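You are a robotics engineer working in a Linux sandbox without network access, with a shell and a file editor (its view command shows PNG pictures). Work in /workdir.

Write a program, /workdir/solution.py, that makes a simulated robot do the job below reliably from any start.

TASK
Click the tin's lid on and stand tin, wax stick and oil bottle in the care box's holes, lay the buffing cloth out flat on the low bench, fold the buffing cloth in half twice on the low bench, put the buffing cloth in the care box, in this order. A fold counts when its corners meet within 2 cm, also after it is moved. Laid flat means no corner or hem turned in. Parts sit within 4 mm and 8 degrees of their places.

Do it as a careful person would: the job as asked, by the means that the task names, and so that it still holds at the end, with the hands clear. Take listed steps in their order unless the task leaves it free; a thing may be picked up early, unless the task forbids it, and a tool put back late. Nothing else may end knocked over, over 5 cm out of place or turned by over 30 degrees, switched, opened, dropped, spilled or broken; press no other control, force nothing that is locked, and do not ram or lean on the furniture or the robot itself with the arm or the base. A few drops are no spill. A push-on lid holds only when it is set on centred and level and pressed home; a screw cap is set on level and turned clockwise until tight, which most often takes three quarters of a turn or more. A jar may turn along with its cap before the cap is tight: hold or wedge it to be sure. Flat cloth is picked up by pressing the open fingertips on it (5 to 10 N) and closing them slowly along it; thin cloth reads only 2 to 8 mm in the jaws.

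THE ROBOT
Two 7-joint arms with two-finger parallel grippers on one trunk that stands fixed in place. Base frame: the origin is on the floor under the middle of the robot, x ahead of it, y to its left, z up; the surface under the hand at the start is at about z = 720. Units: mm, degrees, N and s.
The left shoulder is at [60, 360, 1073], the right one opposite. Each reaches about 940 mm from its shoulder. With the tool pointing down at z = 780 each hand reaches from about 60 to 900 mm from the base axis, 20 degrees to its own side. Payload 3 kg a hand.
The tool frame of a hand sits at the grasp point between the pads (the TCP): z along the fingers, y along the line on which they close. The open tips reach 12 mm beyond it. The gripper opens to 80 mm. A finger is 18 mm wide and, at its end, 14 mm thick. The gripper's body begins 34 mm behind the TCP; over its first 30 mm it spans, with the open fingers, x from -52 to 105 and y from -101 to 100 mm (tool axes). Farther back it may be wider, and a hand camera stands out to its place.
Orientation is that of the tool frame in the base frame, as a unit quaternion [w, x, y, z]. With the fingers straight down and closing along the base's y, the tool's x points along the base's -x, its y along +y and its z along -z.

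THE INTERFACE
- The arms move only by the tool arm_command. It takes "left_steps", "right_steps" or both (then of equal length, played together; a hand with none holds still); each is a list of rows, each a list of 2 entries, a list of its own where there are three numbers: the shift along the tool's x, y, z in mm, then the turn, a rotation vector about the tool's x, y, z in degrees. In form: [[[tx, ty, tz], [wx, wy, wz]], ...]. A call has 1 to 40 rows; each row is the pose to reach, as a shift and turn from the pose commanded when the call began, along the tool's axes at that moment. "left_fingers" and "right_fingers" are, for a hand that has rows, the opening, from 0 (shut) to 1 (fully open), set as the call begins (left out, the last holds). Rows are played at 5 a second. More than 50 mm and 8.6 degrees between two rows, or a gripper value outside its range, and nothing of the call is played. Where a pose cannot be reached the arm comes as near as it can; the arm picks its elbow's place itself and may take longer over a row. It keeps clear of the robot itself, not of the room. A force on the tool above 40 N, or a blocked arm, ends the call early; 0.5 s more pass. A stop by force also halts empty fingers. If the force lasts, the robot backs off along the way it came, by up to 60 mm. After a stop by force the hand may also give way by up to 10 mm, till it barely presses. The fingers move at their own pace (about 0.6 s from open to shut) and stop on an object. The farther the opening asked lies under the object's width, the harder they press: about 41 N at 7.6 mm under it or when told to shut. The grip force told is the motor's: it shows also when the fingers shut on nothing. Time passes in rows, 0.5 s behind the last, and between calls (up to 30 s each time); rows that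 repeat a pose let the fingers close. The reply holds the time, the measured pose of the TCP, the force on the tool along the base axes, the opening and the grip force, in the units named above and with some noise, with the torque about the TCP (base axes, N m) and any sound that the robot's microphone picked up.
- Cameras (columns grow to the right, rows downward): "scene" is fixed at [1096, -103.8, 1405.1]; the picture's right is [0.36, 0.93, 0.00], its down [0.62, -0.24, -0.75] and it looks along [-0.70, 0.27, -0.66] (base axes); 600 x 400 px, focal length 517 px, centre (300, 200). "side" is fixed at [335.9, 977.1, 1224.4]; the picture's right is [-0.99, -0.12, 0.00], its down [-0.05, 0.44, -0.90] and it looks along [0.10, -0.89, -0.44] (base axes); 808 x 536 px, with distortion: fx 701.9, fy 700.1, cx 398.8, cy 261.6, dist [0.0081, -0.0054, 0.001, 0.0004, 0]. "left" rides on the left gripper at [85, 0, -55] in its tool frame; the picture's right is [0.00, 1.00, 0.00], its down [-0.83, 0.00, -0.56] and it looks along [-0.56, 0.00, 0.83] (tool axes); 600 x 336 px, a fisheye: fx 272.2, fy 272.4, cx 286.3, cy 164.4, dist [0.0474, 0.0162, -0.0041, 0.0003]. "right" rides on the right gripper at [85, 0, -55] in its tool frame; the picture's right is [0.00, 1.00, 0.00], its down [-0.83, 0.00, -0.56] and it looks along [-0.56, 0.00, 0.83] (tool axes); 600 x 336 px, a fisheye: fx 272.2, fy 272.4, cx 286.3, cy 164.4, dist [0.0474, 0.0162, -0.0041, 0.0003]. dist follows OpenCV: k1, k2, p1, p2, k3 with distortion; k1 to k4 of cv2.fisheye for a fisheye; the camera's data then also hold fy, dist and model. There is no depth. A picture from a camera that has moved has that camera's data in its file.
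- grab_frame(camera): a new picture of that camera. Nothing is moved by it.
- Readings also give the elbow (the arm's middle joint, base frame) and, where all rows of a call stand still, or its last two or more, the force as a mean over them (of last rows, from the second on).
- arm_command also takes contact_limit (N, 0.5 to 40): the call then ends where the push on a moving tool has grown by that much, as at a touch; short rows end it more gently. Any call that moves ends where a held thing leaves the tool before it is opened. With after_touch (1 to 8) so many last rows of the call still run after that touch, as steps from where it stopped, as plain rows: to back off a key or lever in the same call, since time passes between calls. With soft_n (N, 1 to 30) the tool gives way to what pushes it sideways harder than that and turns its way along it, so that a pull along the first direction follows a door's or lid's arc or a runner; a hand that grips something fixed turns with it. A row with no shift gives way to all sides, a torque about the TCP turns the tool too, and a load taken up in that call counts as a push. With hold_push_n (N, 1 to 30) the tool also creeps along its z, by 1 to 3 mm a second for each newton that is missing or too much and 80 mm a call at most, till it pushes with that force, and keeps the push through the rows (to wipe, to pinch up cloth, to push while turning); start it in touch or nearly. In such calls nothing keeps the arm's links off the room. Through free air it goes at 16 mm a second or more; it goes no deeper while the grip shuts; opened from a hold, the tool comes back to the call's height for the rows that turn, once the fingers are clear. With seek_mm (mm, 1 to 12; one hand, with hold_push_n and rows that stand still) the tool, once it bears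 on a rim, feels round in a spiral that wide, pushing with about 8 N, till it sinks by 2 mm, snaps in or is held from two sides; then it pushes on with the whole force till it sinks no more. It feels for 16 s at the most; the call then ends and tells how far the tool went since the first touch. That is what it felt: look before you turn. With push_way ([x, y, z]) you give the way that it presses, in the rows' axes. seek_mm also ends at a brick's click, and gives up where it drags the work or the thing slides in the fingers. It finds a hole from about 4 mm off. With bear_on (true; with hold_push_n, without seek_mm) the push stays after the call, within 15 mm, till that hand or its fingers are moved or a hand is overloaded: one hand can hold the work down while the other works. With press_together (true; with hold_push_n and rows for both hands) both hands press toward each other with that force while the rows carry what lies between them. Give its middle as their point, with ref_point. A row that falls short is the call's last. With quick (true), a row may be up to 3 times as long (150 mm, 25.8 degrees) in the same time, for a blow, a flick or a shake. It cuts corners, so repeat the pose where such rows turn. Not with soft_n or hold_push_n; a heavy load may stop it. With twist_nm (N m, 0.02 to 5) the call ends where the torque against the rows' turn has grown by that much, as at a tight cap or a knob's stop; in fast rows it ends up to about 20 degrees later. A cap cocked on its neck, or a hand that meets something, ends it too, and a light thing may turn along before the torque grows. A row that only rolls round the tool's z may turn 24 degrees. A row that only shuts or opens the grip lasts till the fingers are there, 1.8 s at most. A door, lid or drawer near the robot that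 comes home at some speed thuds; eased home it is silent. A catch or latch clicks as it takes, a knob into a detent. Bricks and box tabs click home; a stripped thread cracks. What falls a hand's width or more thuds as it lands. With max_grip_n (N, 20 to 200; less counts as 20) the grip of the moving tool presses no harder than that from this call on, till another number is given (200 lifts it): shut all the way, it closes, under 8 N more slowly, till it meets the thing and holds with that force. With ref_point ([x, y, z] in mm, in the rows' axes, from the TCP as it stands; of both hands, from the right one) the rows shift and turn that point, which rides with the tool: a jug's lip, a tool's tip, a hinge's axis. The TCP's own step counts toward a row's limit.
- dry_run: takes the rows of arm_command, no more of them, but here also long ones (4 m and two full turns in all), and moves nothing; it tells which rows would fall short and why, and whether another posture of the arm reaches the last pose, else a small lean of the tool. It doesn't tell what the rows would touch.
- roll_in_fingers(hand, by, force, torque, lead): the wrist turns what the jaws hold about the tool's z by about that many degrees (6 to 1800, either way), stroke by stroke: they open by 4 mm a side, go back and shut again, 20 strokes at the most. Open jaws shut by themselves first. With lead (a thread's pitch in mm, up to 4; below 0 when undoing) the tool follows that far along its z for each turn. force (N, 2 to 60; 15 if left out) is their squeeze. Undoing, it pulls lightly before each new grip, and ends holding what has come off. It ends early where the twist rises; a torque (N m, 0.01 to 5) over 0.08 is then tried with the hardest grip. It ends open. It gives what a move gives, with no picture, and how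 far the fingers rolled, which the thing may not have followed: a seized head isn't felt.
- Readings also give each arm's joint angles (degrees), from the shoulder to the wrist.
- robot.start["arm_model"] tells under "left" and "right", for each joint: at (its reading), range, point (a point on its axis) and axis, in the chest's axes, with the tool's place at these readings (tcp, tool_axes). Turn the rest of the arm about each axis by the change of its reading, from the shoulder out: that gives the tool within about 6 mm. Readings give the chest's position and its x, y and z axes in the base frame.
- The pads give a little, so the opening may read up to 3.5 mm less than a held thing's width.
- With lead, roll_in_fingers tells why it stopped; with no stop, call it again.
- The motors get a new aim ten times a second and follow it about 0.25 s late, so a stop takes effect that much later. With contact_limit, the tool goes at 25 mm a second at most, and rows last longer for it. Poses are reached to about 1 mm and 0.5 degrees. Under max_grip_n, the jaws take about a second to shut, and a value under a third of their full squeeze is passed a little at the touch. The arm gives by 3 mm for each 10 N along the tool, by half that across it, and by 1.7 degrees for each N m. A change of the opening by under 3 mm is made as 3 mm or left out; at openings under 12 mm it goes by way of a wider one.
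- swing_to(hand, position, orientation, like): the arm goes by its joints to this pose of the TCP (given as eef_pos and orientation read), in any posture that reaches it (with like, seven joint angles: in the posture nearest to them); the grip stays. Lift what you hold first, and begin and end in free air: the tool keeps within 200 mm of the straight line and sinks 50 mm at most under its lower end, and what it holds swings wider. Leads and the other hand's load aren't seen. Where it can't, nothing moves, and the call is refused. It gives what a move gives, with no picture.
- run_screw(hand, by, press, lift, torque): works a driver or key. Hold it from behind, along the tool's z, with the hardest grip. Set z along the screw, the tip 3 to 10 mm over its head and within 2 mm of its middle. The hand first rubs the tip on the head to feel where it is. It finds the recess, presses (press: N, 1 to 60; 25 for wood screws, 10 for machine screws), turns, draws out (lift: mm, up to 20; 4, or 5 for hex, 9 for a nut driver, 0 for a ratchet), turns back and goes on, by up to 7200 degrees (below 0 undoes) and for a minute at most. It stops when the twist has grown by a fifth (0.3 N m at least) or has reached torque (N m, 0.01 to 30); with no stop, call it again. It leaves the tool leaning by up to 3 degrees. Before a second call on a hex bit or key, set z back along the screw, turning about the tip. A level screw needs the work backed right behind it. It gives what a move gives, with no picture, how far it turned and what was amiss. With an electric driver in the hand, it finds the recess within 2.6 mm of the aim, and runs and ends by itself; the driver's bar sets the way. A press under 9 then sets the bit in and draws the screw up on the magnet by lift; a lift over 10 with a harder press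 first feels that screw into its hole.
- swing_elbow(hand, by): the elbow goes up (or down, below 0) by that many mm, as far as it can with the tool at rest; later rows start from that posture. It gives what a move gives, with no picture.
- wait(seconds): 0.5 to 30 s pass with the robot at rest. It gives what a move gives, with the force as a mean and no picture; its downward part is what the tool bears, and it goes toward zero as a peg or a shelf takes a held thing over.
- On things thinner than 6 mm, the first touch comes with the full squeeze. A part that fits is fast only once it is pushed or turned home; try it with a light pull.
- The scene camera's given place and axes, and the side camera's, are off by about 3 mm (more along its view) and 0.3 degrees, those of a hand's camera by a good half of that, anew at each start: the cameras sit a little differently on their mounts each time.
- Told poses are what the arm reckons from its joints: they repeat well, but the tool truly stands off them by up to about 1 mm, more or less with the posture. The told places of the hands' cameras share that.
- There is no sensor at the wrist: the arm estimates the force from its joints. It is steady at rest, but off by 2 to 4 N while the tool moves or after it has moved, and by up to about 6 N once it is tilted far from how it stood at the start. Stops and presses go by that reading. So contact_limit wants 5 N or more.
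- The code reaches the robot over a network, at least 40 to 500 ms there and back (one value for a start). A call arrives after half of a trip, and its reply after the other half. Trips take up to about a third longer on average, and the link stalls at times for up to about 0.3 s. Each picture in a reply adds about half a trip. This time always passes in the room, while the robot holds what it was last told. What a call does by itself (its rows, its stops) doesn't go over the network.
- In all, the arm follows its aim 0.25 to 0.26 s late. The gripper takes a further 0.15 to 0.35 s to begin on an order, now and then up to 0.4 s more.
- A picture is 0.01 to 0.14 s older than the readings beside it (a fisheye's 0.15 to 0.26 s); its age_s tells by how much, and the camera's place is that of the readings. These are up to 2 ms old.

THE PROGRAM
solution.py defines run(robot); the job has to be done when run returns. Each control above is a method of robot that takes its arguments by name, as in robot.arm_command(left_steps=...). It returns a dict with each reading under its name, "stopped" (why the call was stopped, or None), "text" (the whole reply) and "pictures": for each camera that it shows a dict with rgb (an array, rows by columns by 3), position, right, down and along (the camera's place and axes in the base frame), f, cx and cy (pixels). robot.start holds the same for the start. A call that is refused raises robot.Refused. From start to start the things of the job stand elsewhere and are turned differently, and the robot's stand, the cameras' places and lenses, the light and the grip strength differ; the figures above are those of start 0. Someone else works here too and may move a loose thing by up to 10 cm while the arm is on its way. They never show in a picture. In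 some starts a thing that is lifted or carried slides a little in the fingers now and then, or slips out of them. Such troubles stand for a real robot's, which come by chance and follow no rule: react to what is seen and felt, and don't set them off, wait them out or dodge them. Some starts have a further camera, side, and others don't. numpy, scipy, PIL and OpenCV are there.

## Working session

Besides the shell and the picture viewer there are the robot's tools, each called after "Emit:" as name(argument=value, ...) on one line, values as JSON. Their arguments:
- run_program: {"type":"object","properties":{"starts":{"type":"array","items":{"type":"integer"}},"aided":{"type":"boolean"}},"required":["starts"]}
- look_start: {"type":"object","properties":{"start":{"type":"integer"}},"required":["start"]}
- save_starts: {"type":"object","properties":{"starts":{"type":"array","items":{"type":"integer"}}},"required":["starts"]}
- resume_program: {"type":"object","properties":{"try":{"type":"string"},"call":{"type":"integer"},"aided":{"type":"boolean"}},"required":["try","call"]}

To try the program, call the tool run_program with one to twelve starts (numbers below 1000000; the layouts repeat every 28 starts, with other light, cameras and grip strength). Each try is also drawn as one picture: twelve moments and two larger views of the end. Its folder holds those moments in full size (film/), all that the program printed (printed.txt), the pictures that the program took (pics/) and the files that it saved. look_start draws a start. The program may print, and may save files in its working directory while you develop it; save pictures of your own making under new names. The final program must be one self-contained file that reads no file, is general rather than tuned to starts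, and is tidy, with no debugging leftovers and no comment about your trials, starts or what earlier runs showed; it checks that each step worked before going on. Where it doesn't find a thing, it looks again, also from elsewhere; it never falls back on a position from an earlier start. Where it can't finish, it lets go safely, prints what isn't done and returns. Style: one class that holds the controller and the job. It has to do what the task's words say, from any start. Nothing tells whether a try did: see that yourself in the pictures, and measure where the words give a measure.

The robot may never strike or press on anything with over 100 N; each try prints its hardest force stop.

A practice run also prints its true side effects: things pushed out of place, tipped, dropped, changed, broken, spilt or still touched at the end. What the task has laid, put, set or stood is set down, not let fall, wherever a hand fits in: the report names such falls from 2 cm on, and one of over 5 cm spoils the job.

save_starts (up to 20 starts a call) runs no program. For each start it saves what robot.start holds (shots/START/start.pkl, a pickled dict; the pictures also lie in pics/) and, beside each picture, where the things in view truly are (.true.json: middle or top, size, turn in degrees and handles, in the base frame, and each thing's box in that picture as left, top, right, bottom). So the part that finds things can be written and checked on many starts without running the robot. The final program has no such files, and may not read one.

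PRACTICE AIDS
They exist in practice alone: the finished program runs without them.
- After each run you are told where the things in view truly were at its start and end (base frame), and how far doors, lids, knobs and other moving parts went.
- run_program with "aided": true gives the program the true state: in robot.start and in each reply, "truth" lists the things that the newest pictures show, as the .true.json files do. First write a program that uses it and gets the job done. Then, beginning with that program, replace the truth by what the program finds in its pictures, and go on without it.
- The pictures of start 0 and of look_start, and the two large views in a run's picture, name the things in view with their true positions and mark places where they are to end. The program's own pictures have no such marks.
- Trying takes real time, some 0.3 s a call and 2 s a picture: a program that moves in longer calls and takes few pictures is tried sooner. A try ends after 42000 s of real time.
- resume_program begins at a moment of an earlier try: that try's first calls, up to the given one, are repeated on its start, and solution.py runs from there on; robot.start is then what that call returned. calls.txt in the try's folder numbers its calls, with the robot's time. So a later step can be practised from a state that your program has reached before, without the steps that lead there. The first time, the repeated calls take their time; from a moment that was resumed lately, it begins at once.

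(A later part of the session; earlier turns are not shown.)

View /workdir/dev/m.png

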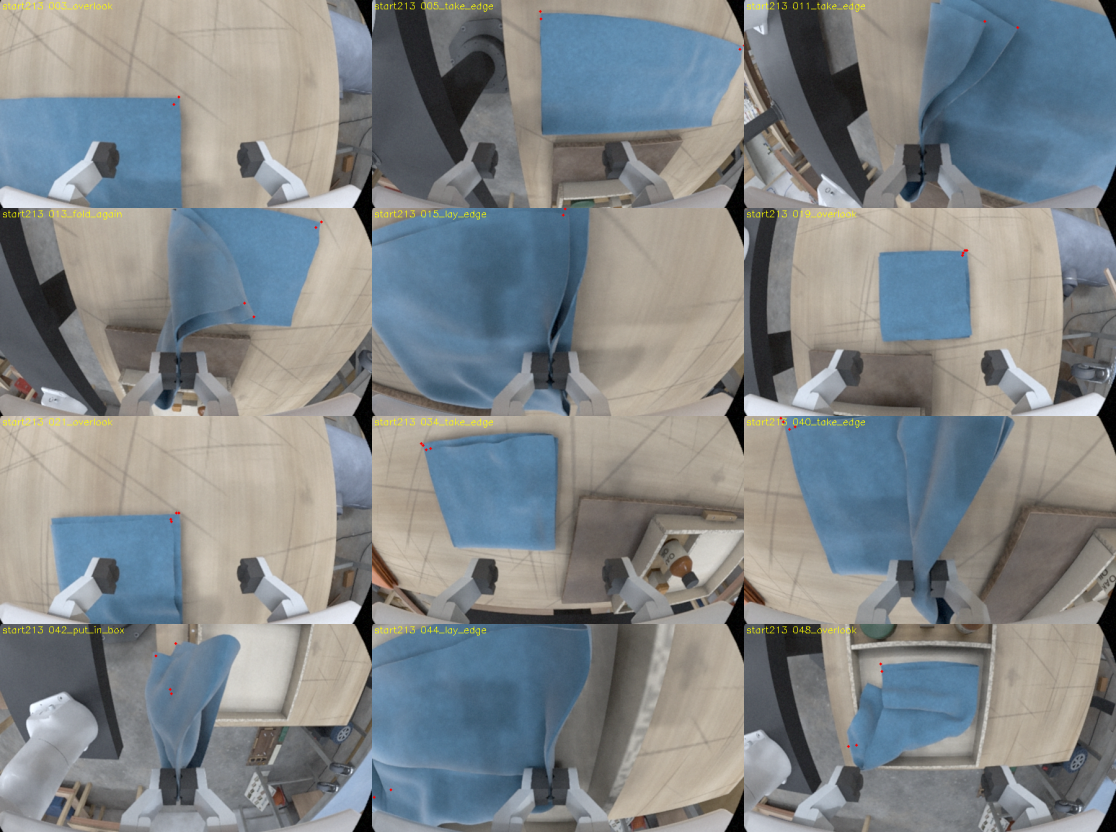

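```bash
cd /workdir; wc -l src/*.py; cat src/h_cloth.py
```

```text
   54 src/a_head.py
    4 src/b_colours.py
   56 src/c_geom.py
   54 src/c_geom2.py
  249 src/d_see.py
   80 src/e_sheet.py
  173 src/f_ctl.py
  340 src/g_rigid.py
  502 src/h_cloth.py
   33 src/i_job.py
   51 src/z_dev.py
 1596 total

    # ---------------------------------------------------------------- handling the cloth

    def free_edge(self):
        """The y from which on the cloth lies well clear of the board."""
        return max(self.in_box(x, 270, 0)[1] for x in (-135, 135)) + 22

    def see_cloth(self):
        """The outline of the cloth, from high above it."""
        self.unwind('left')
        pictures = []
        for x, y in ((70, 410), (0, 50), (230, 200), (150, 650)):
            pictures.append(self.overlook(self.bench + (x, y, 0), 470))
            try:
                middle = cloth_outline(pictures, self.bench + (130, 350, 0), 600, 3).mean(0)
                break
            except RuntimeError:
                self.park('right')
        else:
            raise RuntimeError('the cloth was not found')
        if middle[1] < self.bench[1] + 330:
            self.park('right')
        middle[2] = terrain(self.box, middle) + 2
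        pictures.append(self.overlook(middle - (0, 85, 0), 470))
        return cloth_outline(pictures, middle, 420, 1, middle[2])

    def holds_cloth(self, hand):
        return 1 < self.opening(hand) < 25

    @staticmethod
    def reaching(hand, point, side):
        """A hand at a point with its camera to one side, leaning no more than its reach asks.
        Low down it leans only so that both fingertips stay level."""
        toward = azimuth(point[:2] - SHOULDER[hand]) + (180 if extension(hand, (point, tool(side))) < 400 else 0)
        level = toward + wrap(side - toward, 180)
        toward = level + wrap(toward - level) * np.clip((point[2] - 765) / 60, 0, 1)
        for lean in range(0, 25 if point[2] < 765 else 80, 2):
            pose = point, tool(side, lean, toward)
            if (228 if point[2] < RIM else 255) < extension(hand, pose) < 703:
                break
        return pose

    def line(self, right, span, along=90):
        """Both hands with the cloth between them, the left one so far from the right toward an azimuth."""
        return {'right': self.reaching('right', right, along + 180),
                'left': self.reaching('left', right + span * heading(along), along)}

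    def lifted(self, hands, by):
        return {hand: raised(self.aim[hand], by) for hand in hands}

    def press_on(self, poses, width):
        """Sets the fingertips on the cloth, and presses lightly."""
        self.move({hand: raised(pose, 42) for hand, pose in poses.items()},
                  {hand: raised(pose, 2) for hand, pose in poses.items()}, step=30, fingers=dict.fromkeys(poses, width))
        self.stay(poses, 6, hold_push_n=8)

    def pinch(self, poses, width):
        """Presses the open fingertips on the cloth, shuts them and lifts them a little."""
        self.press_on(poses, width)
        if self.stay(poses, 2, 0, hold_push_n=8):
            self.stay(poses, 2, 0, hold_push_n=8)
        self.move(self.lifted(poses, 18), step=9, fingers=dict.fromkeys(poses, 0))
        log('    pinched', width, [self.opening(hand) for hand in poses])  #D

    def let_go(self, hands, width, press=False):
        """Opens the fingers and lifts them off. If they press meanwhile, they spread the pleat that they held."""
        if press:
            self.stay(hands, 4, hold_push_n=6)
        try:
            self.stay(hands, 2, width)
        except RuntimeError:
            self.move(self.lifted(hands, 8))
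            self.stay(hands, 2, width)
        self.move(self.lifted(hands, 70), step=20)

    def hem_pose(self, hand, hem, along, inset, z):
        """A hand's pose so far along a hem and inside it. The hem is given by the way into the cloth across it,
        the way along it, and one end or both: from that end, or from the middle."""
        inward, onward, ends = hem
        point = np.mean(ends, 0) + along * onward + inset * inward
        point[1] = max(point[1], self.free_edge() - 8)
        return self.reaching(hand, at(point, z), azimuth(-inward))

    def look_at_hems(self, hems):
        """Hovers over the hems, and corrects their ends."""
        self.move({hand: raised(self.hem_pose(hand, hem, 25 * (len(hem[2]) == 1), INSET + 6, BENCH), 108)
                   for hand, hem in hems.items()}, rest=2, fingers=dict.fromkeys(hems, 60))
        self.raise_elbows()
        for hand, (inward, onward, ends) in hems.items():
            picture = self.picture(hand)
            for k, end in enumerate(ends):
                ends[k] = corner(cloth_outline([picture], end, 75, 1), azimuth((2 * k - 1) * onward - inward)).point
                if np.linalg.norm(ends[k] - end) > 45:
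                    raise RuntimeError('the cloth is no longer in its place')

    def take_hems(self, hems, along=PLEAT / 2 + 8):
        """Pinches hems, closing along them."""
        for deeper in (0, 4, 8):
            self.look_at_hems(hems)
            self.pinch({hand: self.hem_pose(hand, hem, along, INSET + deeper, BENCH + 14)
                        for hand, hem in hems.items()}, PLEAT)
            hems = {hand: hem for hand, hem in hems.items() if not self.holds_cloth(hand)}
            if not hems:
                return
            self.let_go(hems, PLEAT)
        raise RuntimeError('the cloth cannot be pinched')

    @staticmethod
    def side_hems(corners):
        across = unit(corners[1] - corners[0] + (corners[2] - corners[3] if len(corners) > 2 else 0))
        onward = np.cross(across, UP)
        return {'right': (across, onward, list(corners[::3])), 'left': (-across, onward, list(corners[1:3]))}

    def take_sides(self, corners, *how):
        """Both hands pinch the cloth's sides: next to the near corners, or in the middle if all four are given.
        Tells how far apart they hold it, and toward which azimuth."""
        self.take_hems(self.side_hems(corners), *how)
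        tips = {hand: position + 6 * axes[:, 2] for hand, (position, axes) in self.aim.items()}
        return np.linalg.norm(tips['left'] - tips['right']), azimuth(tips['left'] - tips['right'])

    def lay(self, end, way, path, span, along=90, first=()):
        """Lets the hanging cloth down so that it trails flat behind the hands, which go toward an azimuth
        till the right one is at the given end."""
        legs = []
        for above, before in path:
            point = end + above * UP - before * heading(way)
            inward = heading(way) * np.sign((SHOULDER['right'] - point[:2]) @ heading(way)[:2])
            reach = np.interp(point[2], (760, 850, 950), (835, 885, 912))
            back = next((d for d in range(0, 400, 3)
                         if np.linalg.norm((point + d * inward)[:2] - SHOULDER['right']) < reach), 0)
            legs.append(self.line(point + back * inward, span, along))
        self.raise_elbows(['left'])
        self.move(*first, legs[0], step=35, rest=2)
        if not all(self.holds_cloth(hand) for hand in SHOULDER):
            raise RuntimeError('the cloth has slipped out')
        self.raise_elbows()
        self.move(*legs[1:], step=25)

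    def farthest(self, reach):
        """The right hand's greatest x along the free edge."""
        return SHOULDER['right'][0] + np.sqrt(max(reach ** 2 - (self.free_edge() + INSET - SHOULDER['right'][1]) ** 2, 0))

    def withdraw_right(self):
        position, axes = self.aim['right']
        apart = self.reaching('right', at(position - (0, 40, 0), max(position[2], 900)), azimuth(axes[:, 0]))
        away = at((430, min(self.bench[1] - 20, position[1])), 1020)
        left, turned = self.aim['left']
        aside = max(300 - np.linalg.norm((left - position)[:2]), 0) * unit(at(left - position, 0))
        lifted = {'right': self.reaching('right', at(position, max(position[2], 890)), azimuth(axes[:, 0])),
                  'left': self.reaching('left', at(left + aside, max(left[2], 890)), azimuth(turned[:, 0]))}
        self.move(lifted, {'right': apart}, {'right': (away, tool(260))})
        self.unwind('right')

    def trail_cloth(self, hand):
        """Lays the cloth down trailing from one hand, so that its lowest corner comes to lie far out."""
        other = 'left' if hand == 'right' else 'right'
        position = self.aim[hand][0]
        self.move({hand: self.reaching(hand, at(position, max(position[2], 980)), azimuth(self.aim[hand][1][:, 0])),
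                   other: self.aim[other]}, fingers={other: 80})
        self.raise_elbows()
        if hand == 'right':
            self.move({'left': (at(SHOULDER['left'] + (400, 330), 1150), tool(120))})
        else:
            self.withdraw_right()
        y = self.free_edge() + (40 if hand == 'right' else 170)
        near, far = self.near_end(400)[0], self.farthest(880) - 30
        self.move(*({hand: self.reaching(hand, at((x, y), z), 270 if hand == 'right' else 90)}
                    for x, z in ((far - 60, 1170), (far, 1080), (near + 60, 920), (near, BENCH + 40))), step=35)
        self.let_go([hand], 60)

    def drop_cloth(self):
        """After a step with the cloth has failed: lays down what is held of it, and frees the hands.
        Tells whether it was laid down trailing."""
        trailed = False
        try:
            self.stay(SHOULDER, 2)
            hand = next((hand for hand in ('right', 'left') if self.holds_cloth(hand)), None)
            if hand and max(position[2] for position, _ in self.aim.values()) > RIM + 20:
                self.trail_cloth(hand)
                trailed = True
            elif min(position[2] for position, _ in self.aim.values()) < RIM + 20:
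                self.let_go(list(SHOULDER), 24)
            self.withdraw_right()
        except RuntimeError as error:
            log('ERROR (drop)', error)  #D
            self.free_hands()
        return trailed

    def free_hands(self):
        """Lowers what is held, lets go and parks both arms, whatever has gone wrong."""
        for hand in SHOULDER:
            if self.holds_cloth(hand) and self.aim[hand][0][2] > RIM + 20:
                self.attempt(self.move, {hand: (at(self.aim[hand][0], RIM), self.aim[hand][1])}, contact_limit=8)
            self.attempt(self.stay, [hand], 2, 60)
        for hand in ('right', 'left') * 2:
            self.attempt(self.park, hand)

    # ---------------------------------------------------------------- laying the cloth flat

    def hang_up(self, outline, handle):
        """The left hand takes the cloth by its edge, as near to a point as it can, and holds it up."""
        poses = []
        if outline[:, 1].min() < self.bench[1] + 200:
            self.park('right')
        for end in sorted(outline[::12], key=lambda point: np.linalg.norm((point - handle)[:2])):
            near = outline[np.linalg.norm(outline - end, axis=1) < 25]
            inward = np.cross(at(np.linalg.svd(near[:, :2] - near[:, :2].mean(0))[2][0], 0), UP)
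            if cv2.pointPolygonTest(outline[:, :2].astype(np.float32), (end + 10 * inward)[:2].tolist(), False) < 0:
                inward = -inward
            point = at(end + 18 * inward, terrain(self.box, end + 18 * inward) + 15)
            x, y, _ = point - self.bench
            if x > -160 and y < 690 and 330 < np.linalg.norm(point[:2] - SHOULDER['left']) < 770:
                poses.append((point, tool(120 + wrap(azimuth(inward) - 120, 180))))
        pose = next(filter(None, (self.choose('left', None, poses[k:k + 4], 50, poses[k][0][2] - 15)
                                  for k in range(0, len(poses), 4))), None)
        if pose is None:
            raise RuntimeError('the left hand cannot get at the cloth')
        log('    handle', handle[:2].round(), 'taken', pose[0][:2].round())  #D
        self.move({'left': (at(pose[0], 900), pose[1])})
        self.pinch({'left': pose}, PLEAT)
        if not self.holds_cloth('left'):
            raise RuntimeError('the cloth was missed')
        top = at((480, 350), 1400)
        self.move({'left': raised(self.aim['left'], 150)},
                  {'left': (top, tool(90)), 'right': self.facing(at(top, 1080), 370)}, rest=2, fingers={'right': 80})
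        self.raise_elbows(['left'])

    @staticmethod
    def facing(point, distance):
        """The pose from which the right camera looks level at a point, toward the left."""
        axes = tool(275, 56, 95)
        return point - axes @ (distance * CAMERA_ALONG + CAMERA_AT), axes

    def catch_lowest_corner(self):
        """The right hand takes the lowest tip of the hanging cloth, which is a corner; tells how low it hung."""
        top, picture = self.aim['left'][0], self.picture('right')
        sight = lowest_sight(picture)
        tip = picture['position'] + sight * np.linalg.norm((top - picture['position'])[:2]) / np.linalg.norm(sight[:2])
        lift = np.clip(985 - tip[2], -120, 60)
        tip = tip + lift * UP
        self.move({'left': raised(self.aim['left'], lift), 'right': self.facing(tip, 250)}, rest=2)
        for _ in range(3):
            pictures = [self.look('right', self.facing(tip + (x, 0, 0), 250)) for x in (0, -90, 90)]
            origins, sights = np.array([p['position'] for p in pictures]), np.array([lowest_sight(p) for p in pictures])
            tip, miss = meeting(origins, sights)
            tip[2] = (origins + sights * np.einsum('ij,ij->i', tip - origins, sights)[:, None])[:, 2].min()
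            log('    tip', tip.round(), 'miss %.1f' % miss, dev_tip(tip))  #D
            if np.linalg.norm((tip - top)[:2]) > 160 or tip[2] < 900:
                break
            grip, axes = tip + 13 * UP + 3 * heading(90), tool(270, 90, 90)
            self.move({'right': (grip - 110 * heading(90), axes)}, {'right': (grip, axes)}, step=30)
            self.stay(['right'], 3, 0)
            if self.holds_cloth('right'):
                return np.linalg.norm(self.aim['left'][0] - grip)
            self.move({'right': (grip - 130 * heading(90), axes)}, fingers={'right': 80})
        raise RuntimeError('the lowest corner of the cloth was not caught')

    def near_end(self, hang):
        """Where the right hand ends when it lays cloth toward the robot: as far out as its reach allows."""
        x = np.clip(self.farthest(912) - hang - 45, self.bench[0] - 135, 480)
        return np.array([x, self.free_edge() + INSET, BENCH + 17])

    def take_next_corner(self, length):
        """Lays the cloth down between both hands, so that a second corner points outward, and takes that."""
        span = length - 15
        along = 90 - np.degrees(np.arccos(min(375 / span, 1)))
        self.lay(self.near_end(330) + 25 * UP, 180, taut(300, 370), span, along)
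        self.let_go(['left'], 80)
        held = at(self.aim['right'][0], BENCH + 2)
        middle = held + 200 * heading(along) + 200 * heading(along - 90)
        outline = cloth_outline([self.look('left', self.viewpoint(middle, 420, 90, 20))], middle, 300, 2)
        apex = corner(outline, along - 110)
        log('    apex', apex.point.round(), 'from held %.0f' % np.linalg.norm(held - apex.point), 'length %.0f' % length)  #D
        if not (190 if apex.clean else 220) < np.linalg.norm(held - apex.point) < 390:
            raise RuntimeError('no neighbouring corner came out')
        hem = unit(held - apex.point)
        self.take_hems({'left': (hem, np.cross(hem, UP), [apex.point])})

    def lay_outward(self):
        """Stretches the held hem and lets the cloth down away from the robot, so that its free corners lie near.
        The far part is left folded back widely, because a wide flap falls open again and a narrow one does not."""
        y = self.free_edge() + INSET + 6
        span = np.clip(np.linalg.norm(self.aim['left'][0] - self.aim['right'][0]) - 15, 240, 285)
        self.move(self.lifted(SHOULDER, 50), self.line(at((460, y), 850), span), step=35)
        self.raise_elbows(['left'])
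        self.move(self.line(at((460, y), BENCH + 362), span), step=35, rest=1)
        self.move({'left': (self.aim['left'][0] + (0, 340 - span, 0), self.aim['left'][1])}, step=5, contact_limit=5)
        span = self.aim['left'][0][1] - self.aim['right'][0][1] - 10
        log('    span %.0f' % span)  #D
        self.lay(np.array([np.clip(self.farthest(835), self.bench[0] + 110, 695), y, BENCH + 37]), 0, SWEEP, span)
        self.let_go(list(SHOULDER), 60)

    def lay_inward(self):
        """Lets the cloth down toward the robot, so that it lies flat but for the held hem."""
        hang, span = CLOTH - PLEAT - 8, CLOTH - 2 * INSET + 2
        self.lay(self.near_end(hang), 180, taut(hang, hang + 45), span, first=[self.lifted(SHOULDER, 90)])
        self.let_go(list(SHOULDER), PLEAT, press=True)

    def smooth(self, corners):
        """Presses on the near corners and draws them out, which pulls the ridges out of the cloth."""
        hems = self.side_hems(corners[:2])
        self.look_at_hems(hems)
        poses = {hand: self.hem_pose(hand, hem, 14, 13, BENCH + 14) for hand, hem in hems.items()}
        point = poses['left'][0]
        if np.linalg.norm(point[:2] - SHOULDER['left']) < 490:
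            poses['left'] = point + UP, tool(90, 10, azimuth(SHOULDER['left'] - point[:2]))
        self.stay(SHOULDER, 2, 0)
        self.press_on(poses, 0)
        room = min(self.aim[hand][0][0] for hand in SHOULDER) - self.bench[0] + 180
        pull = np.clip(CLOTH + 8 - sides(corners)[1::2].min(), 0, max(room, 10))
        out = (CLOTH - np.linalg.norm(hems['left'][2][0] - hems['right'][2][0])) / 2 + 4
        log('    smooth pull %.0f out %.0f' % (pull, out))  #D
        self.move({hand: (self.aim[hand][0] - pull * onward - out * inward, self.aim[hand][1])
                   for hand, (inward, onward, _) in hems.items()}, step=6, rest=1, hold_push_n=6)
        self.move(self.lifted(SHOULDER, 15), step=15)
        self.let_go(list(SHOULDER), 30)

    def flatten(self, trailed):
        """Lays the cloth flat, and gives its corners. Each round improves on the last, or begins anew by hanging it up."""
        done = []
        while self.reading['clock'] < PATIENCE:
            outline = self.see_cloth()
            corners, stray = quad(outline)
            shortest, share = sides(corners).min(), area(outline) / CLOTH ** 2
            log('  sheet area %.2f' % share, sides(corners).round(), 'stray %.0f' % stray, done[-1:], dev_cloth())  #D
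            smoothed = done[-2:].count('smooth')
            if shortest > (343 if smoothed < 2 else 337) and stray < 8:
                return corners
            DEV.enough()  #D
            right, left = corner(outline, 225), corner(outline, 135)
            near = left.point - right.point
            width = np.linalg.norm(near) * (share > 0.5 and abs(azimuth(near) - 90) < 25)
            try:
                if shortest > 290 and stray < 25 and smoothed < 2 and done[-1:] != ['out']:
                    done.append('smooth')
                    self.smooth(corners)
                elif done[-1:] == ['out'] and right.clean and left.clean and 334 < width < 364:
                    self.take_sides([right.point, left.point])
                    done.append('in')
                    self.lay_inward()
                elif 235 < width < 375 and done.count('out') < 3 + done.count('in') // 2:
                    self.take_sides([right.point, left.point])
                    done.append('out')
                    self.lay_outward()
                else:
                    if share < 0.35 and shortest > 140 and stray < 22:
                        handle = corners[2] + 110 * unit(corners[3] - corners[2])
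                    elif trailed:
                        handle = corner(outline, 0).point - (100, 0, 0)
                    elif done:
                        handle = left.point - 140 * unit(near) if left.clean else right.point + 140 * unit(near)
                    else:
                        handle = outline.mean(0)
                    done, trailed = [], False
                    self.hang_up(outline, handle)
                    self.take_next_corner(self.catch_lowest_corner())
                    self.lay_outward()
                    done = ['out']
                self.withdraw_right()
            except RuntimeError as error:
                log('ERROR', error)  #D
                trailed = self.drop_cloth()
                done = [] if trailed else done + ['out'] * (done[-1:] == ['out'])
        raise RuntimeError('the cloth does not come to lie flat')

    # ---------------------------------------------------------------- folding the cloth and putting it in

    def tip_over(self, way):
        """Opens the fingers on the standing crease, and sweeps it over toward an azimuth."""
        self.stay(SHOULDER, 2, 24)
        self.move(*({hand: (position + far * heading(way) + high * UP, axes) for hand, (position, axes) in self.aim.items()}
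                    for far, high in ((10, 10), (32, 12))), step=8)
        self.move(self.lifted(SHOULDER, 60), step=20)

    def press_crease(self, way, ground):
        """Lets go of the standing crease, strokes it over toward an azimuth and presses it flat, which evens the plies."""
        held = dict(self.aim)

        def poses(far, high):
            return {hand: (at(position + far * heading(way), ground + 12 + high), axes) for hand, (position, axes) in held.items()}
        self.stay(SHOULDER, 2, 22)
        self.move(poses(0, 48), step=15)
        self.move(poses(-26, 48), rest=1, fingers=dict.fromkeys(SHOULDER, 0))
        self.move(poses(-26, 22), poses(4, 18), poses(13, 8), step=9)
        self.stay(SHOULDER, 4, hold_push_n=5)
        self.move(poses(13, 80), step=20)

    def leave(self, way, how, ground=BENCH):  #D
        if how == 'sweep': self.tip_over(way)  #D
        elif how == 'flat': self.press_crease(way, ground)  #D
        else: self.let_go(list(SHOULDER), 22)  #D

    def see_folded(self, middle, length):
        """The corners of the folded cloth, which has to be of the given length and half its own width."""
        picture = self.overlook(middle - (0, 30, 0), 240 + length / 2)
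        corners, stray = quad(cloth_outline([picture], middle, 320, 1, middle[2]))
        log('  == folded', length, sides(corners).round(), 'stray %.0f' % stray, dev_cloth() if length > 200 else dev_rel())  #D
        if abs(sides(corners) - (CLOTH / 2, length) * 2).max() > 28 or stray > 25:
            raise RuntimeError('the cloth is not folded evenly')
        return corners

    def see_quartered(self, middle, own=2):
        """The corners of the cloth folded in four; at one of them its own corners have to meet."""
        corners = self.see_folded(middle, CLOTH / 2)
        outline = cloth_outline([self.overlook(corners[own], 200)], corners[own], 70, 0.5, middle[2])
        spread = corner_spread(outline, azimuth(corners[own] - corners[own - 2]))
        log('  == spread %.1f' % spread)  #D
        if spread > DEV.spread:
            raise RuntimeError('the corners of the cloth do not meet')
        return corners

    def fold_once(self, corners):
        """Lifts the flat cloth by its middle line, and lays it down doubled, lengthwise away from the robot."""
        span, along = CLOTH - 2 * INSET + 2, self.take_sides(corners, -1.5)[1]
        middle = (self.aim['left'][0] + self.aim['right'][0]) / 2
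        first = [self.line(at(middle - span / 2 * heading(a), z), span, a)
                 for a, z in ((along, 830), (along, 935), (60, 935), (30, 935))]
        end = np.array([360, self.free_edge() + 26, BENCH + 21])
        self.lay(end, 270, taut(155, 200) if DEV.path1 == 'taut' else STEEP * (1, 1.1), span, 0, first)
        self.leave(270, DEV.leave1)
        self.withdraw_right()
        return self.see_folded(at(end + (span / 2, 68, 0), BENCH + 3), CLOTH)

    @staticmethod
    def leading(tips, way, pitch):
        """The left hand with its fingertips at a point, closing along a way and leaning toward it."""
        axes = tool(45 + wrap(azimuth(way) + 45, 180), pitch, azimuth(-way))
        return {'left': (tips - 12 * axes[:, 2], axes)}

    def take_edge(self, end, inward, hold, plies):
        """The left hand takes the folded cloth by an edge, so far from the end that lies on its camera's side: one finger
        stands on the cloth, the other beside it turns all plies up. Gives the place."""
        along, width = -self.leading(end, inward, 0)['left'][1][:, 0], DEV.width[plies]
        for _ in range(3):
            self.move(self.leading(at(end + 65 * along + 8 * inward, BENCH + 135), inward, 0), rest=2, fingers={'left': 70})
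            self.raise_elbows(['left'])
            outline = cloth_outline([self.picture('left')], end + 60 * along, 120, 1, BENCH + 1.5 * plies)
            end, expected = corner(outline, azimuth(-inward - along)).point, end
            beside, inside = ((outline - end) @ np.array([along, inward]).T).T
            edge = inside[(abs(beside - hold) < 14) & (inside < 25)]
            if np.linalg.norm(end - expected) > 45 or len(edge) == 0:
                raise RuntimeError('the cloth is no longer in its place')
            point = at(end + hold * along + (edge.min() - 4 + width / 2) * inward, BENCH + 2 * plies)
            log('    end', end.round(), 'edge %.1f' % edge.min(), dev_abs())  #D
            DEV.pinch(self, self.leading(point, inward, -DEV.roll[plies]), width, plies)
            self.move(self.leading(point + 50 * inward + 50 * UP, inward, DEV.pitch if plies == 2 else 0), step=20, rest=1)
            self.picture('left'); log('  == grip', plies, self.opening('left'), dev_rel())  #D
            if self.holds_cloth('left'):
                return point
            self.let_go(['left'], 60)
        raise RuntimeError('the cloth cannot be pinched')

    def lay_edge(self, end, way, path):
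        """The left hand lets the held edge down along a path, leaning so that its corners droop ahead, and lets go."""
        self.move(*(self.leading(end + above * UP - before * way, way, DEV.down) for above, before in path), step=20, rest=1)
        if not self.holds_cloth('left'):
            raise RuntimeError('the cloth has slipped out')
        self.picture('left'); log('  == over', dev_rel())  #D
        self.let_go(['left'], 36)

    def fold_again(self, corners):
        """Carries the near end of the halved cloth over, and lays it on the far one."""
        way = unit(corners[2] - corners[1] + corners[3] - corners[0])
        far = corner(cloth_outline([self.overlook(corners[2], 200)], corners[2], 90, 0.5), azimuth(way) + 45).point
        log('    far', far.round(), corners[2].round(), dev_abs())  #D
        start = self.take_edge(corners[1], way, DEV.hold, 2)
        self.move(self.leading(start + 160 * way + 155 * UP, way, DEV.apex), step=20)
        self.picture('left'); log('  == apex', dev_rel(), dev_abs())  #D
        end = at(far - DEV.short * way + (DEV.hold - 4) * np.cross(way, UP), BENCH + 14)
        self.lay_edge(end, way, OVER)
        return self.see_quartered(at(end - 78 * way + (DEV.hold - 87) * np.cross(UP, way), BENCH + 4))

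    def put_in_box(self, corners):
        """Takes the folded cloth by its first crease, and lets it down flat into the box."""
        self.find_box()
        self.swing('right', (at(SHOULDER['right'] + (300, -330), 1100), tool(180)))
        self.unwind('left')
        inward = unit(corners[1] - corners[0] + corners[2] - corners[3])
        self.move({'left': (at(corners[1], 950), tool(30))})
        start = self.take_edge(corners[3], inward, CLOTH / 4, 4) + 130 * inward
        way, end = self.box.axes[:, 0], self.in_box(80, -40, FLOOR + 16)
        self.move(self.leading(start + 170 * UP, inward, 0), self.leading(at(start, 1020), inward, 0),
                  self.leading(at(end - DOWN[0][1] * way, 1020), way, 0), step=35, rest=2)
        self.raise_elbows(['left'])
        self.picture('left'); log('  == hanging', dev_rel())  #D
        self.lay_edge(end, way, DOWN)
        self.see_quartered(self.in_box(0, -40, FLOOR + 4), 1)

    def pack_cloth(self):
        """Lays the cloth flat, folds it twice and puts it in; begins anew if one of these did not come out right."""
        trailed = False
        while True:
            try:
                corners = self.flatten(trailed)
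                log('  == flat'); DEV.vary()  #D
                return self.put_in_box(self.fold_again(self.fold_once(corners)))
            except RuntimeError as error:
                log('ERROR', error)  #D
                DEV.enough()  #D
                trailed = self.drop_cloth()
                if self.reading['clock'] > PATIENCE:
                    raise
```

```bash
cd /workdir; cat src/a_head.py src/f_ctl.py src/i_job.py src/z_dev.py
```

```text
"""Packs a wood care box: lid on the tin; tin, wax stick and oil bottle into their holes;
the buffing cloth laid flat, folded twice and put in. Units: mm, degrees, N; base frame."""
from functools import lru_cache
from types import SimpleNamespace

import cv2
import numpy as np
from scipy.optimize import minimize
from scipy.spatial.transform import Rotation

UP = np.array([0.0, 0.0, 1.0])
SHOULDER = {'left': np.array([60.0, 360.0]), 'right': np.array([60.0, -360.0])}
CAMERA_AT = np.array([85.0, 0.0, -55.0])
CAMERA_ALONG = np.array([-0.5616, 0.0, 0.8275])

# Heights of the bench, the board and the parts of the box.
BENCH, BOARD, FLOOR, INSERT, RIM = 720.0, 737.0, 743.0, 761.0, 777.0

# Holes in the box's own frame: x, y and half the width.
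HOLES = {'tin': (-65.5, 116.0, 27.8), 'stick': (9.8, 116.0, 11.3), 'bottle': (72.0, 116.0, 19.4)}

# Outlines from the middle of the foot to the middle of the top: radius, height and colour up to there.
PROFILES = {
    'lid': [(27.5, 0, 'green'), (27.5, 11, 'green'), (0, 12, 'green')],
    'bottle': [(18, 0, 'glass'), (18, 18, 'glass'), (18, 53, 'grey'), (18, 65, 'glass'), (15, 72, 'glass'),
               (9.5, 77, 'glass'), (9.5, 92, 'cap'), (0, 92, 'cap')],
    'open tin': [(26, 0, 'mirror'), (26, 3, 'grey'), (26, 22, 'green'), (26, 34, 'grey'), (24, 34, 'grey'),
                 (0, 34, 'polish')],
    'tin': [(26, 0, 'mirror'), (26, 3, 'grey'), (26, 22, 'green'), (26, 26, 'grey'), (27.5, 26, 'green'),
            (27.5, 37, 'green'), (0, 38, 'green')],
    'stick': [(10, 0, 'wax'), (10, 23, 'wax'), (10, 50, 'grey'), (10, 57, 'wax'), (7.5, 62, 'wax'), (0, 62, 'wax')],
}
TELLTALES = {'lid': ('green',), 'bottle': ('glass',), 'open tin': ('polish', 'green'), 'tin': ('green',),
             'stick': ('wax',)}

# How high over a thing's foot the grasp point goes.
GRIP_HEIGHT = {'lid': 15, 'bottle': 65, 'open tin': 26, 'tin': 41, 'stick': 54}

# Side of the square cloth, how far inside a hem the middle of a pinching finger goes, and how much a pinch gathers.
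CLOTH, INSET, PLEAT = 350.0, 14.0, 40.0

# The way down for a cloth folded in four, steep so that its plies land together: height over the end, distance to it.
STEEP = np.array([(166, 165), (143, 147), (127, 108), (81, 80), (31, 35), (11, 5), (0, 0)], float)

# How far from its open side the folded cloth is held, and the ways down for its end: over the other end, and into the box.
HOLD = 85.0
OVER = [(145, 140), (56, 52), (0, 0)]
DOWN = [(200, 235), (150, 235), (130, 150), (93, 105), (58, 65), (23, 28), (0, 0)]

# The way down for the open cloth, level at first so that its hem trails from the first touch.
SWEEP = [(291, 290), (250, 190), (200, 115), (150, 62), (100, 28), (50, 8), (0, 0)]

# After so many seconds the cloth is not begun anew.
PATIENCE = 4200


class CareBoxJob:
    """The controller of both arms, and the job."""

    def __init__(self, robot):
        self.robot = robot
        self.reading = robot.start
        self.aim = {hand: self.pose(hand) for hand in SHOULDER}
        self.white = {hand: bench_tint(robot.start['pictures'][hand]) for hand in SHOULDER}
        self.camera_error = {hand: np.zeros(2) for hand in SHOULDER}
        self.box = None
        self.bench = None
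        self.things = {}
        self.load = None
        self.sounds = ''
        self.lid_on = False

    # ---------------------------------------------------------------- arms and cameras

    @staticmethod
    def attempt(step, *arguments, **options):
        """Does a step if it can; tells whether it could."""
        try:
            step(*arguments, **options)
        except RuntimeError as error:
            log('ERROR (attempt)', step.__name__, error)  #D
            return False
        return True

    def pose(self, hand):
        w, x, y, z = self.reading[hand + '_orientation']
        return np.array(self.reading[hand + '_eef_pos'], float), Rotation.from_quat([x, y, z, w]).as_matrix()

    def opening(self, hand):
        return self.reading[hand + '_opening']

    def rows(self, hand, path):
        position, axes = self.aim[hand]
        return [[((p - position) @ axes).tolist(), Rotation.from_matrix(axes.T @ a).as_rotvec(degrees=True).tolist()]
                for p, a in path]

    def play(self, paths, fingers=None, **options):
        """Plays a list of poses for each hand; tells whether a touch ended it. Any other stop is an error."""
        feeling = 'contact_limit' in options or 'hold_push_n' in options
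        for first in range(0, len(next(iter(paths.values()))), 40):
            call = {hand + '_steps': self.rows(hand, path[first:first + 40]) for hand, path in paths.items()}
            call.update({hand + '_fingers': width / 80 for hand, width in (fingers or {}).items()})
            self.reading = self.robot.arm_command(**call, **options)
            self.sounds += str(self.reading.get('heard') or '')
            stopped, short = self.reading['stopped'], any('out of reach' in key for key in self.reading)
            dev_call(self, paths, first, options)  #D
            for hand, path in paths.items():
                (position, axes), (goal, goal_axes) = self.pose(hand), path[first:first + 40][-1]
                if stopped or feeling or np.linalg.norm(position - goal) > 2:
                    self.aim[hand] = position, axes
                else:
                    self.aim[hand] = goal, goal_axes
            if stopped and 'left the tool' in stopped:
                self.load = None
            elif stopped and feeling:
                return True
            if stopped or short:
                raise RuntimeError(stopped or 'an arm fell short')
        return False

    def move(self, *legs, step=45, pace=8, rest=0, fingers=None, **options):
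        """Goes straight through the legs, each of which gives a pose for one hand or both."""
        paths = {hand: [self.aim[hand]] for leg in legs for hand in leg}
        for leg in legs:
            ends = {hand: leg.get(hand, path[-1]) for hand, path in paths.items()}
            count = max(rows_needed(hand, paths[hand][-1], end, step, pace) for hand, end in ends.items())
            for hand, end in ends.items():
                paths[hand] += between(hand, paths[hand][-1], end, count)
        return self.play({hand: path[1:] + path[-1:] * rest for hand, path in paths.items()}, fingers, **options)

    def stay(self, hands, rows, width=None, **options):
        fingers = None if width is None else {hand: width for hand in hands}
        return self.play({hand: [self.aim[hand]] * rows for hand in hands}, fingers, **options)

    def settle(self, hand, pose, **options):
        """Moves to a pose in free air and takes out what the arm misses it by."""
        self.move({hand: pose}, rest=2, **options)
        if np.linalg.norm(self.pose(hand)[0] - pose[0]) > 0.4:
            self.aim[hand] = self.pose(hand)
            self.move({hand: pose}, rest=1)

    def swing(self, hand, pose):
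        """Goes through free air to a pose, and arrives with the elbow up."""
        reach = azimuth(pose[0][:2] - SHOULDER[hand])
        roll = twist(hand, *pose)[1] - 180 - reach
        sign = 1 if hand == 'right' else -1
        x, y, z, w = Rotation.from_matrix(pose[1]).as_quat().tolist()
        try:
            self.reading = self.robot.swing_to(hand=hand, position=pose[0].tolist(), orientation=[w, x, y, z],
                                               like=[float(sign * reach), 20, 0, 110, 0, 60, float(-sign * roll)])
        except self.robot.Refused as refusal:
            raise RuntimeError(str(refusal)) from refusal
        dev_call(self, {hand: [pose]}, 0, {'swing': 1})  #D
        self.aim[hand] = self.pose(hand)
        if self.reading['stopped']:
            raise RuntimeError(self.reading['stopped'])

    def can_follow(self, hand, poses):
        if not all(at_ease(hand, pose) for pose in poses):
            return False
        path = [self.aim[hand]]
        for pose in poses:
            path += between(hand, path[-1], pose, min(rows_needed(hand, path[-1], pose, 200, 40), 39 // len(poses)))
        reply = self.robot.dry_run(**{hand + '_steps': self.rows(hand, path[1:])})
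        dev_dry(self, hand, poses, reply)  #D
        return not any('fall short' in key for key in reply)

    def picture(self, hand):
        reply = self.robot.grab_frame(camera=hand)
        picture = dict(reply['pictures'][hand])
        across, down = self.camera_error[hand]
        picture['position'] = picture['position'] + across * picture['right'] + down * picture['down']
        dev_picture(self, hand, picture, reply)  #D
        load = self.load if self.load and self.load.hand == hand else None
        return prepare(picture, self.white[hand], self.pose(hand), self.opening(hand), load)

    @staticmethod
    def viewpoint(target, distance, side=180, slant=0):
        """The pose from which a hand's camera looks at a point from above, or by a slant from its own side."""
        axes = tool(side, 34 - slant)
        return target - axes @ (distance * CAMERA_ALONG + CAMERA_AT), axes

    def look(self, hand, pose):
        self.move({hand: pose}, rest=2, fingers=None if self.load else {hand: 80})
        return self.picture(hand)

    def overlook(self, target, distance, side=90, hand='left'):
        """A picture of a point from as nearly above as the arm allows."""
        poses = [self.viewpoint(target, distance, side, slant) for slant in range(0, 60, 5)]
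        picture = self.look(hand, next((pose for pose in poses if extension(hand, pose) < 680), poses[-1]))
        self.raise_elbows([hand])
        return picture

    def rise(self, hand, z):
        position, axes = self.aim[hand]
        if position[2] < z - 1:
            away = position[:2] - SHOULDER[hand]
            clear = SHOULDER[hand] + unit(away) * np.clip(np.linalg.norm(away), 400, 720)
            self.move({hand: (at(position, min(z, max(position[2], 830))), axes)}, {hand: (at(clear, z), axes)})

    def park(self, hand):
        place = at(SHOULDER[hand] + (440, 0), 1100)
        if np.linalg.norm(self.aim[hand][0] - place) > 10:
            if not self.attempt(self.rise, hand, 950) and self.aim[hand][0][2] < 880:
                self.attempt(self.move, {hand: raised(self.aim[hand], 890 - self.aim[hand][0][2])})
            self.swing(hand, (place, tool(180)))

    def unwind(self, hand):
        """Brings an arm whose elbow has wandered back into a plain posture."""
        joints = self.reading[hand + '_joint angles']
        if max(abs(joints[2]), abs(joints[4])) > 25:
            self.rise(hand, 950)
            position, axes = self.aim[hand]
            away = SHOULDER[hand] + 540 * unit(position[:2] - SHOULDER[hand])
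            self.swing(hand, (at(away, 1000), tool(150 if hand == 'left' else 260)))

    def raise_elbows(self, hands=tuple(SHOULDER)):
        """Lifts an elbow that has wandered sideways, with the tool at rest."""
        for hand in hands:
            joints = self.reading[hand + '_joint angles']
            if abs(joints[1]) > 12 and abs(joints[2]) > 30:
                try:
                    self.reading = self.robot.swing_elbow(hand=hand, by=200)
                except self.robot.Refused:
                    continue
                dev_call(self, {hand: [self.aim[hand]]}, 0, {'elbow': 1})  #D
                self.aim[hand] = self.pose(hand)

    # ---------------------------------------------------------------- the job

    def take_stock(self):
        """Looks where the box stands, and if that is news, where the things are."""
        if self.find_box():
            names = ['tin'] if self.lid_on else ['lid', 'open tin']
            self.survey([name for name in names + ['stick', 'bottle'] if not (self.load and self.load.name == name)
                         and not (name in self.things and self.in_hole(name, self.things[name]))])

    def recover(self):
        """After a step with the small things has failed: sets down what is still held, and frees the hands."""
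        self.stay(SHOULDER, 3)
        if self.load and self.opening(self.load.hand) < 8:
            self.load = None
        for hand in SHOULDER:
            holds = self.load and self.load.hand == hand
            self.move({hand: raised(self.aim[hand], max(900 - self.aim[hand][0][2], 0))},
                      fingers=None if holds else {hand: 80})
        if self.load and (self.load.hand == 'right' or self.load.name == 'lid'):
            self.put_aside()
        self.take_stock()
        if self.load:
            self.put_aside()

    def persist(self, step, *arguments, tries=4):
        for _ in range(tries - 1):
            try:
                return step(*arguments)
            except RuntimeError as error:
                log('ERROR', error)  #D
                self.attempt(self.recover)
        return step(*arguments)


import pickle, time, traceback
DEV = SimpleNamespace(n=0, truth=None, t=time.time(), width={2: 32, 4: 42}, roll={2: 5, 4: 8}, short=9, pitch=28, apex=6, down=0, hold=88, spread=36)
TRUE = {'open tin': 'polish tin', 'tin': 'polish tin', 'lid': 'polish lid', 'stick': 'wax stick', 'bottle': 'oil bottle', 'cloth': 'buffing cloth', 'box': 'care box'}
def log(*a):
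    with open('log.txt', 'a') as f: print(*a, file=f)
def true(name):
    for t in DEV.truth or []:
        if t['name'] == TRUE[name] and 'centre' in t: return t
def dev_call(job, paths, first, options):
    DEV.n += 1; r = job.reading; DEV.truth = r.get('truth')
    known = ('eef_pos', 'orientation', 'force', 'torque', 'opening', 'angles', 'elbow', 'chest', 'clock', 'text', 'pictures', 'truth', 'stopped', 'joints allow', 'stops so far')
    extra = {k: v for k, v in r.items() if not any(w in k for w in known)}
    for h, p in paths.items():
        pm, rm = job.pose(h); g = p[first:first + 40][-1]
        log(f'  #{DEV.n} {h[0]} t={r["clock"]} rt={time.time()-DEV.t:.0f} n={len(p)} {",".join(k[:6] for k in options)} at {pm.round()} err {(pm-g[0]).round(1)} {angle_between(rm, g[1]):.1f} F {np.round(r[h+"_contact_force"])} op {r[h+"_opening"]} J {np.round(r[h+"_joint angles"]).astype(int).tolist()} {r["stopped"] or ""} {extra or ""}')
def dev_dry(job, hand, poses, reply):
    DEV.n += 1
    bad = [v for k, v in reply.items() if 'fall short' in k]
    if bad: log(f'  #{DEV.n} dry {hand} {poses[-1][0].round()} side {twist(hand, *poses[-1])[1]:.0f} FAIL', str(bad)[:140])
def dev_picture(job, hand, picture, reply):
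    DEV.n += 1; DEV.truth = reply.get('truth')
    import inspect
    note = [f.function for f in inspect.stack()[2:5] if f.function not in ('look', '<listcomp>')][0]
    log(f'  #{DEV.n} picture {hand} {note}', ' '.join(f"{k[0]}{np.array(true(k)['centre']).astype(int).tolist()}/{true(k)['tilt']}" for k in ('tin', 'lid', 'stick', 'bottle') if true(k)) if not getattr(DEV, 'cloth', 0) else '')
    if getattr(DEV, 'cloth', 0) and true('cloth'): t = true('cloth'); log('     cloth', np.array(t['own_corners']).astype(int).tolist(), 'top', t['top_z'], 'open', t['lies_open'])
    pickle.dump({'pic': picture, 'truth': DEV.truth, 'white': job.white[hand], 'load': job.load and dict(vars(job.load)), 'last': {k: v for k, v in job.reading.items() if k not in ('pictures', 'text', 'arm_model')}}, open(f'p{DEV.n:03d}_{note}.pkl', 'wb'))
def dev_thing(job, name, pose, note):
    t = true(name)
    if pose is None: return log('   ', note, name, 'None')
    log('   ', note, name, pose.middle.round(1), 'tilt %.0f az %.0f match %.2f' % (tilt(pose), azimuth(pose.axes[:, 2 if tilt(pose) > 1 else 0]), pose.match), t and f"err {(pose.middle - t['centre']).round(1)} true tilt {t['tilt']}")
def dev_cloth():
    t = true('cloth')
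    if not t: return ''
    K = np.array(t['own_corners'], float)
    return 'TRUE open %.2f top %.0f sides %s diag %s z %s' % (t['lies_open'], t['top_z'], sides(K).round().astype(int).tolist(), np.linalg.norm(K[:2] - K[2:], axis=1).round().astype(int).tolist(), (K[:, 2] - 720).astype(int).tolist())
def dev_rel():
    t = true('cloth')
    if not t: return 'unseen'
    K = np.array(t['own_corners'], float); o = np.argsort(K[:, 2], kind='stable')
    return 'TRUE spread %.0f / %.0f' % tuple(max(np.linalg.norm((a - b)[:n]) for a in K for b in K) for n in (2, 3)) + ' %s top %d' % ((K - (*K[0, :2], 720)).round().astype(int).tolist(), t['top_z'])
def dev_tip(tip):
    t = true('cloth')
    if not t: return ''
    K = np.array(t['own_corners'], float); d = K - tip
    return 'true %s z %s' % (d[np.argmin(np.linalg.norm(d, axis=1))].round().astype(int).tolist(), np.sort(d[:, 2]).astype(int).tolist())
def dev_abs():
    t = true('cloth')
    return np.array(t['own_corners']).astype(int).tolist() if t else ''
DEV.pinch = lambda job, poses, width, plies: job.pinch(poses, width)
```

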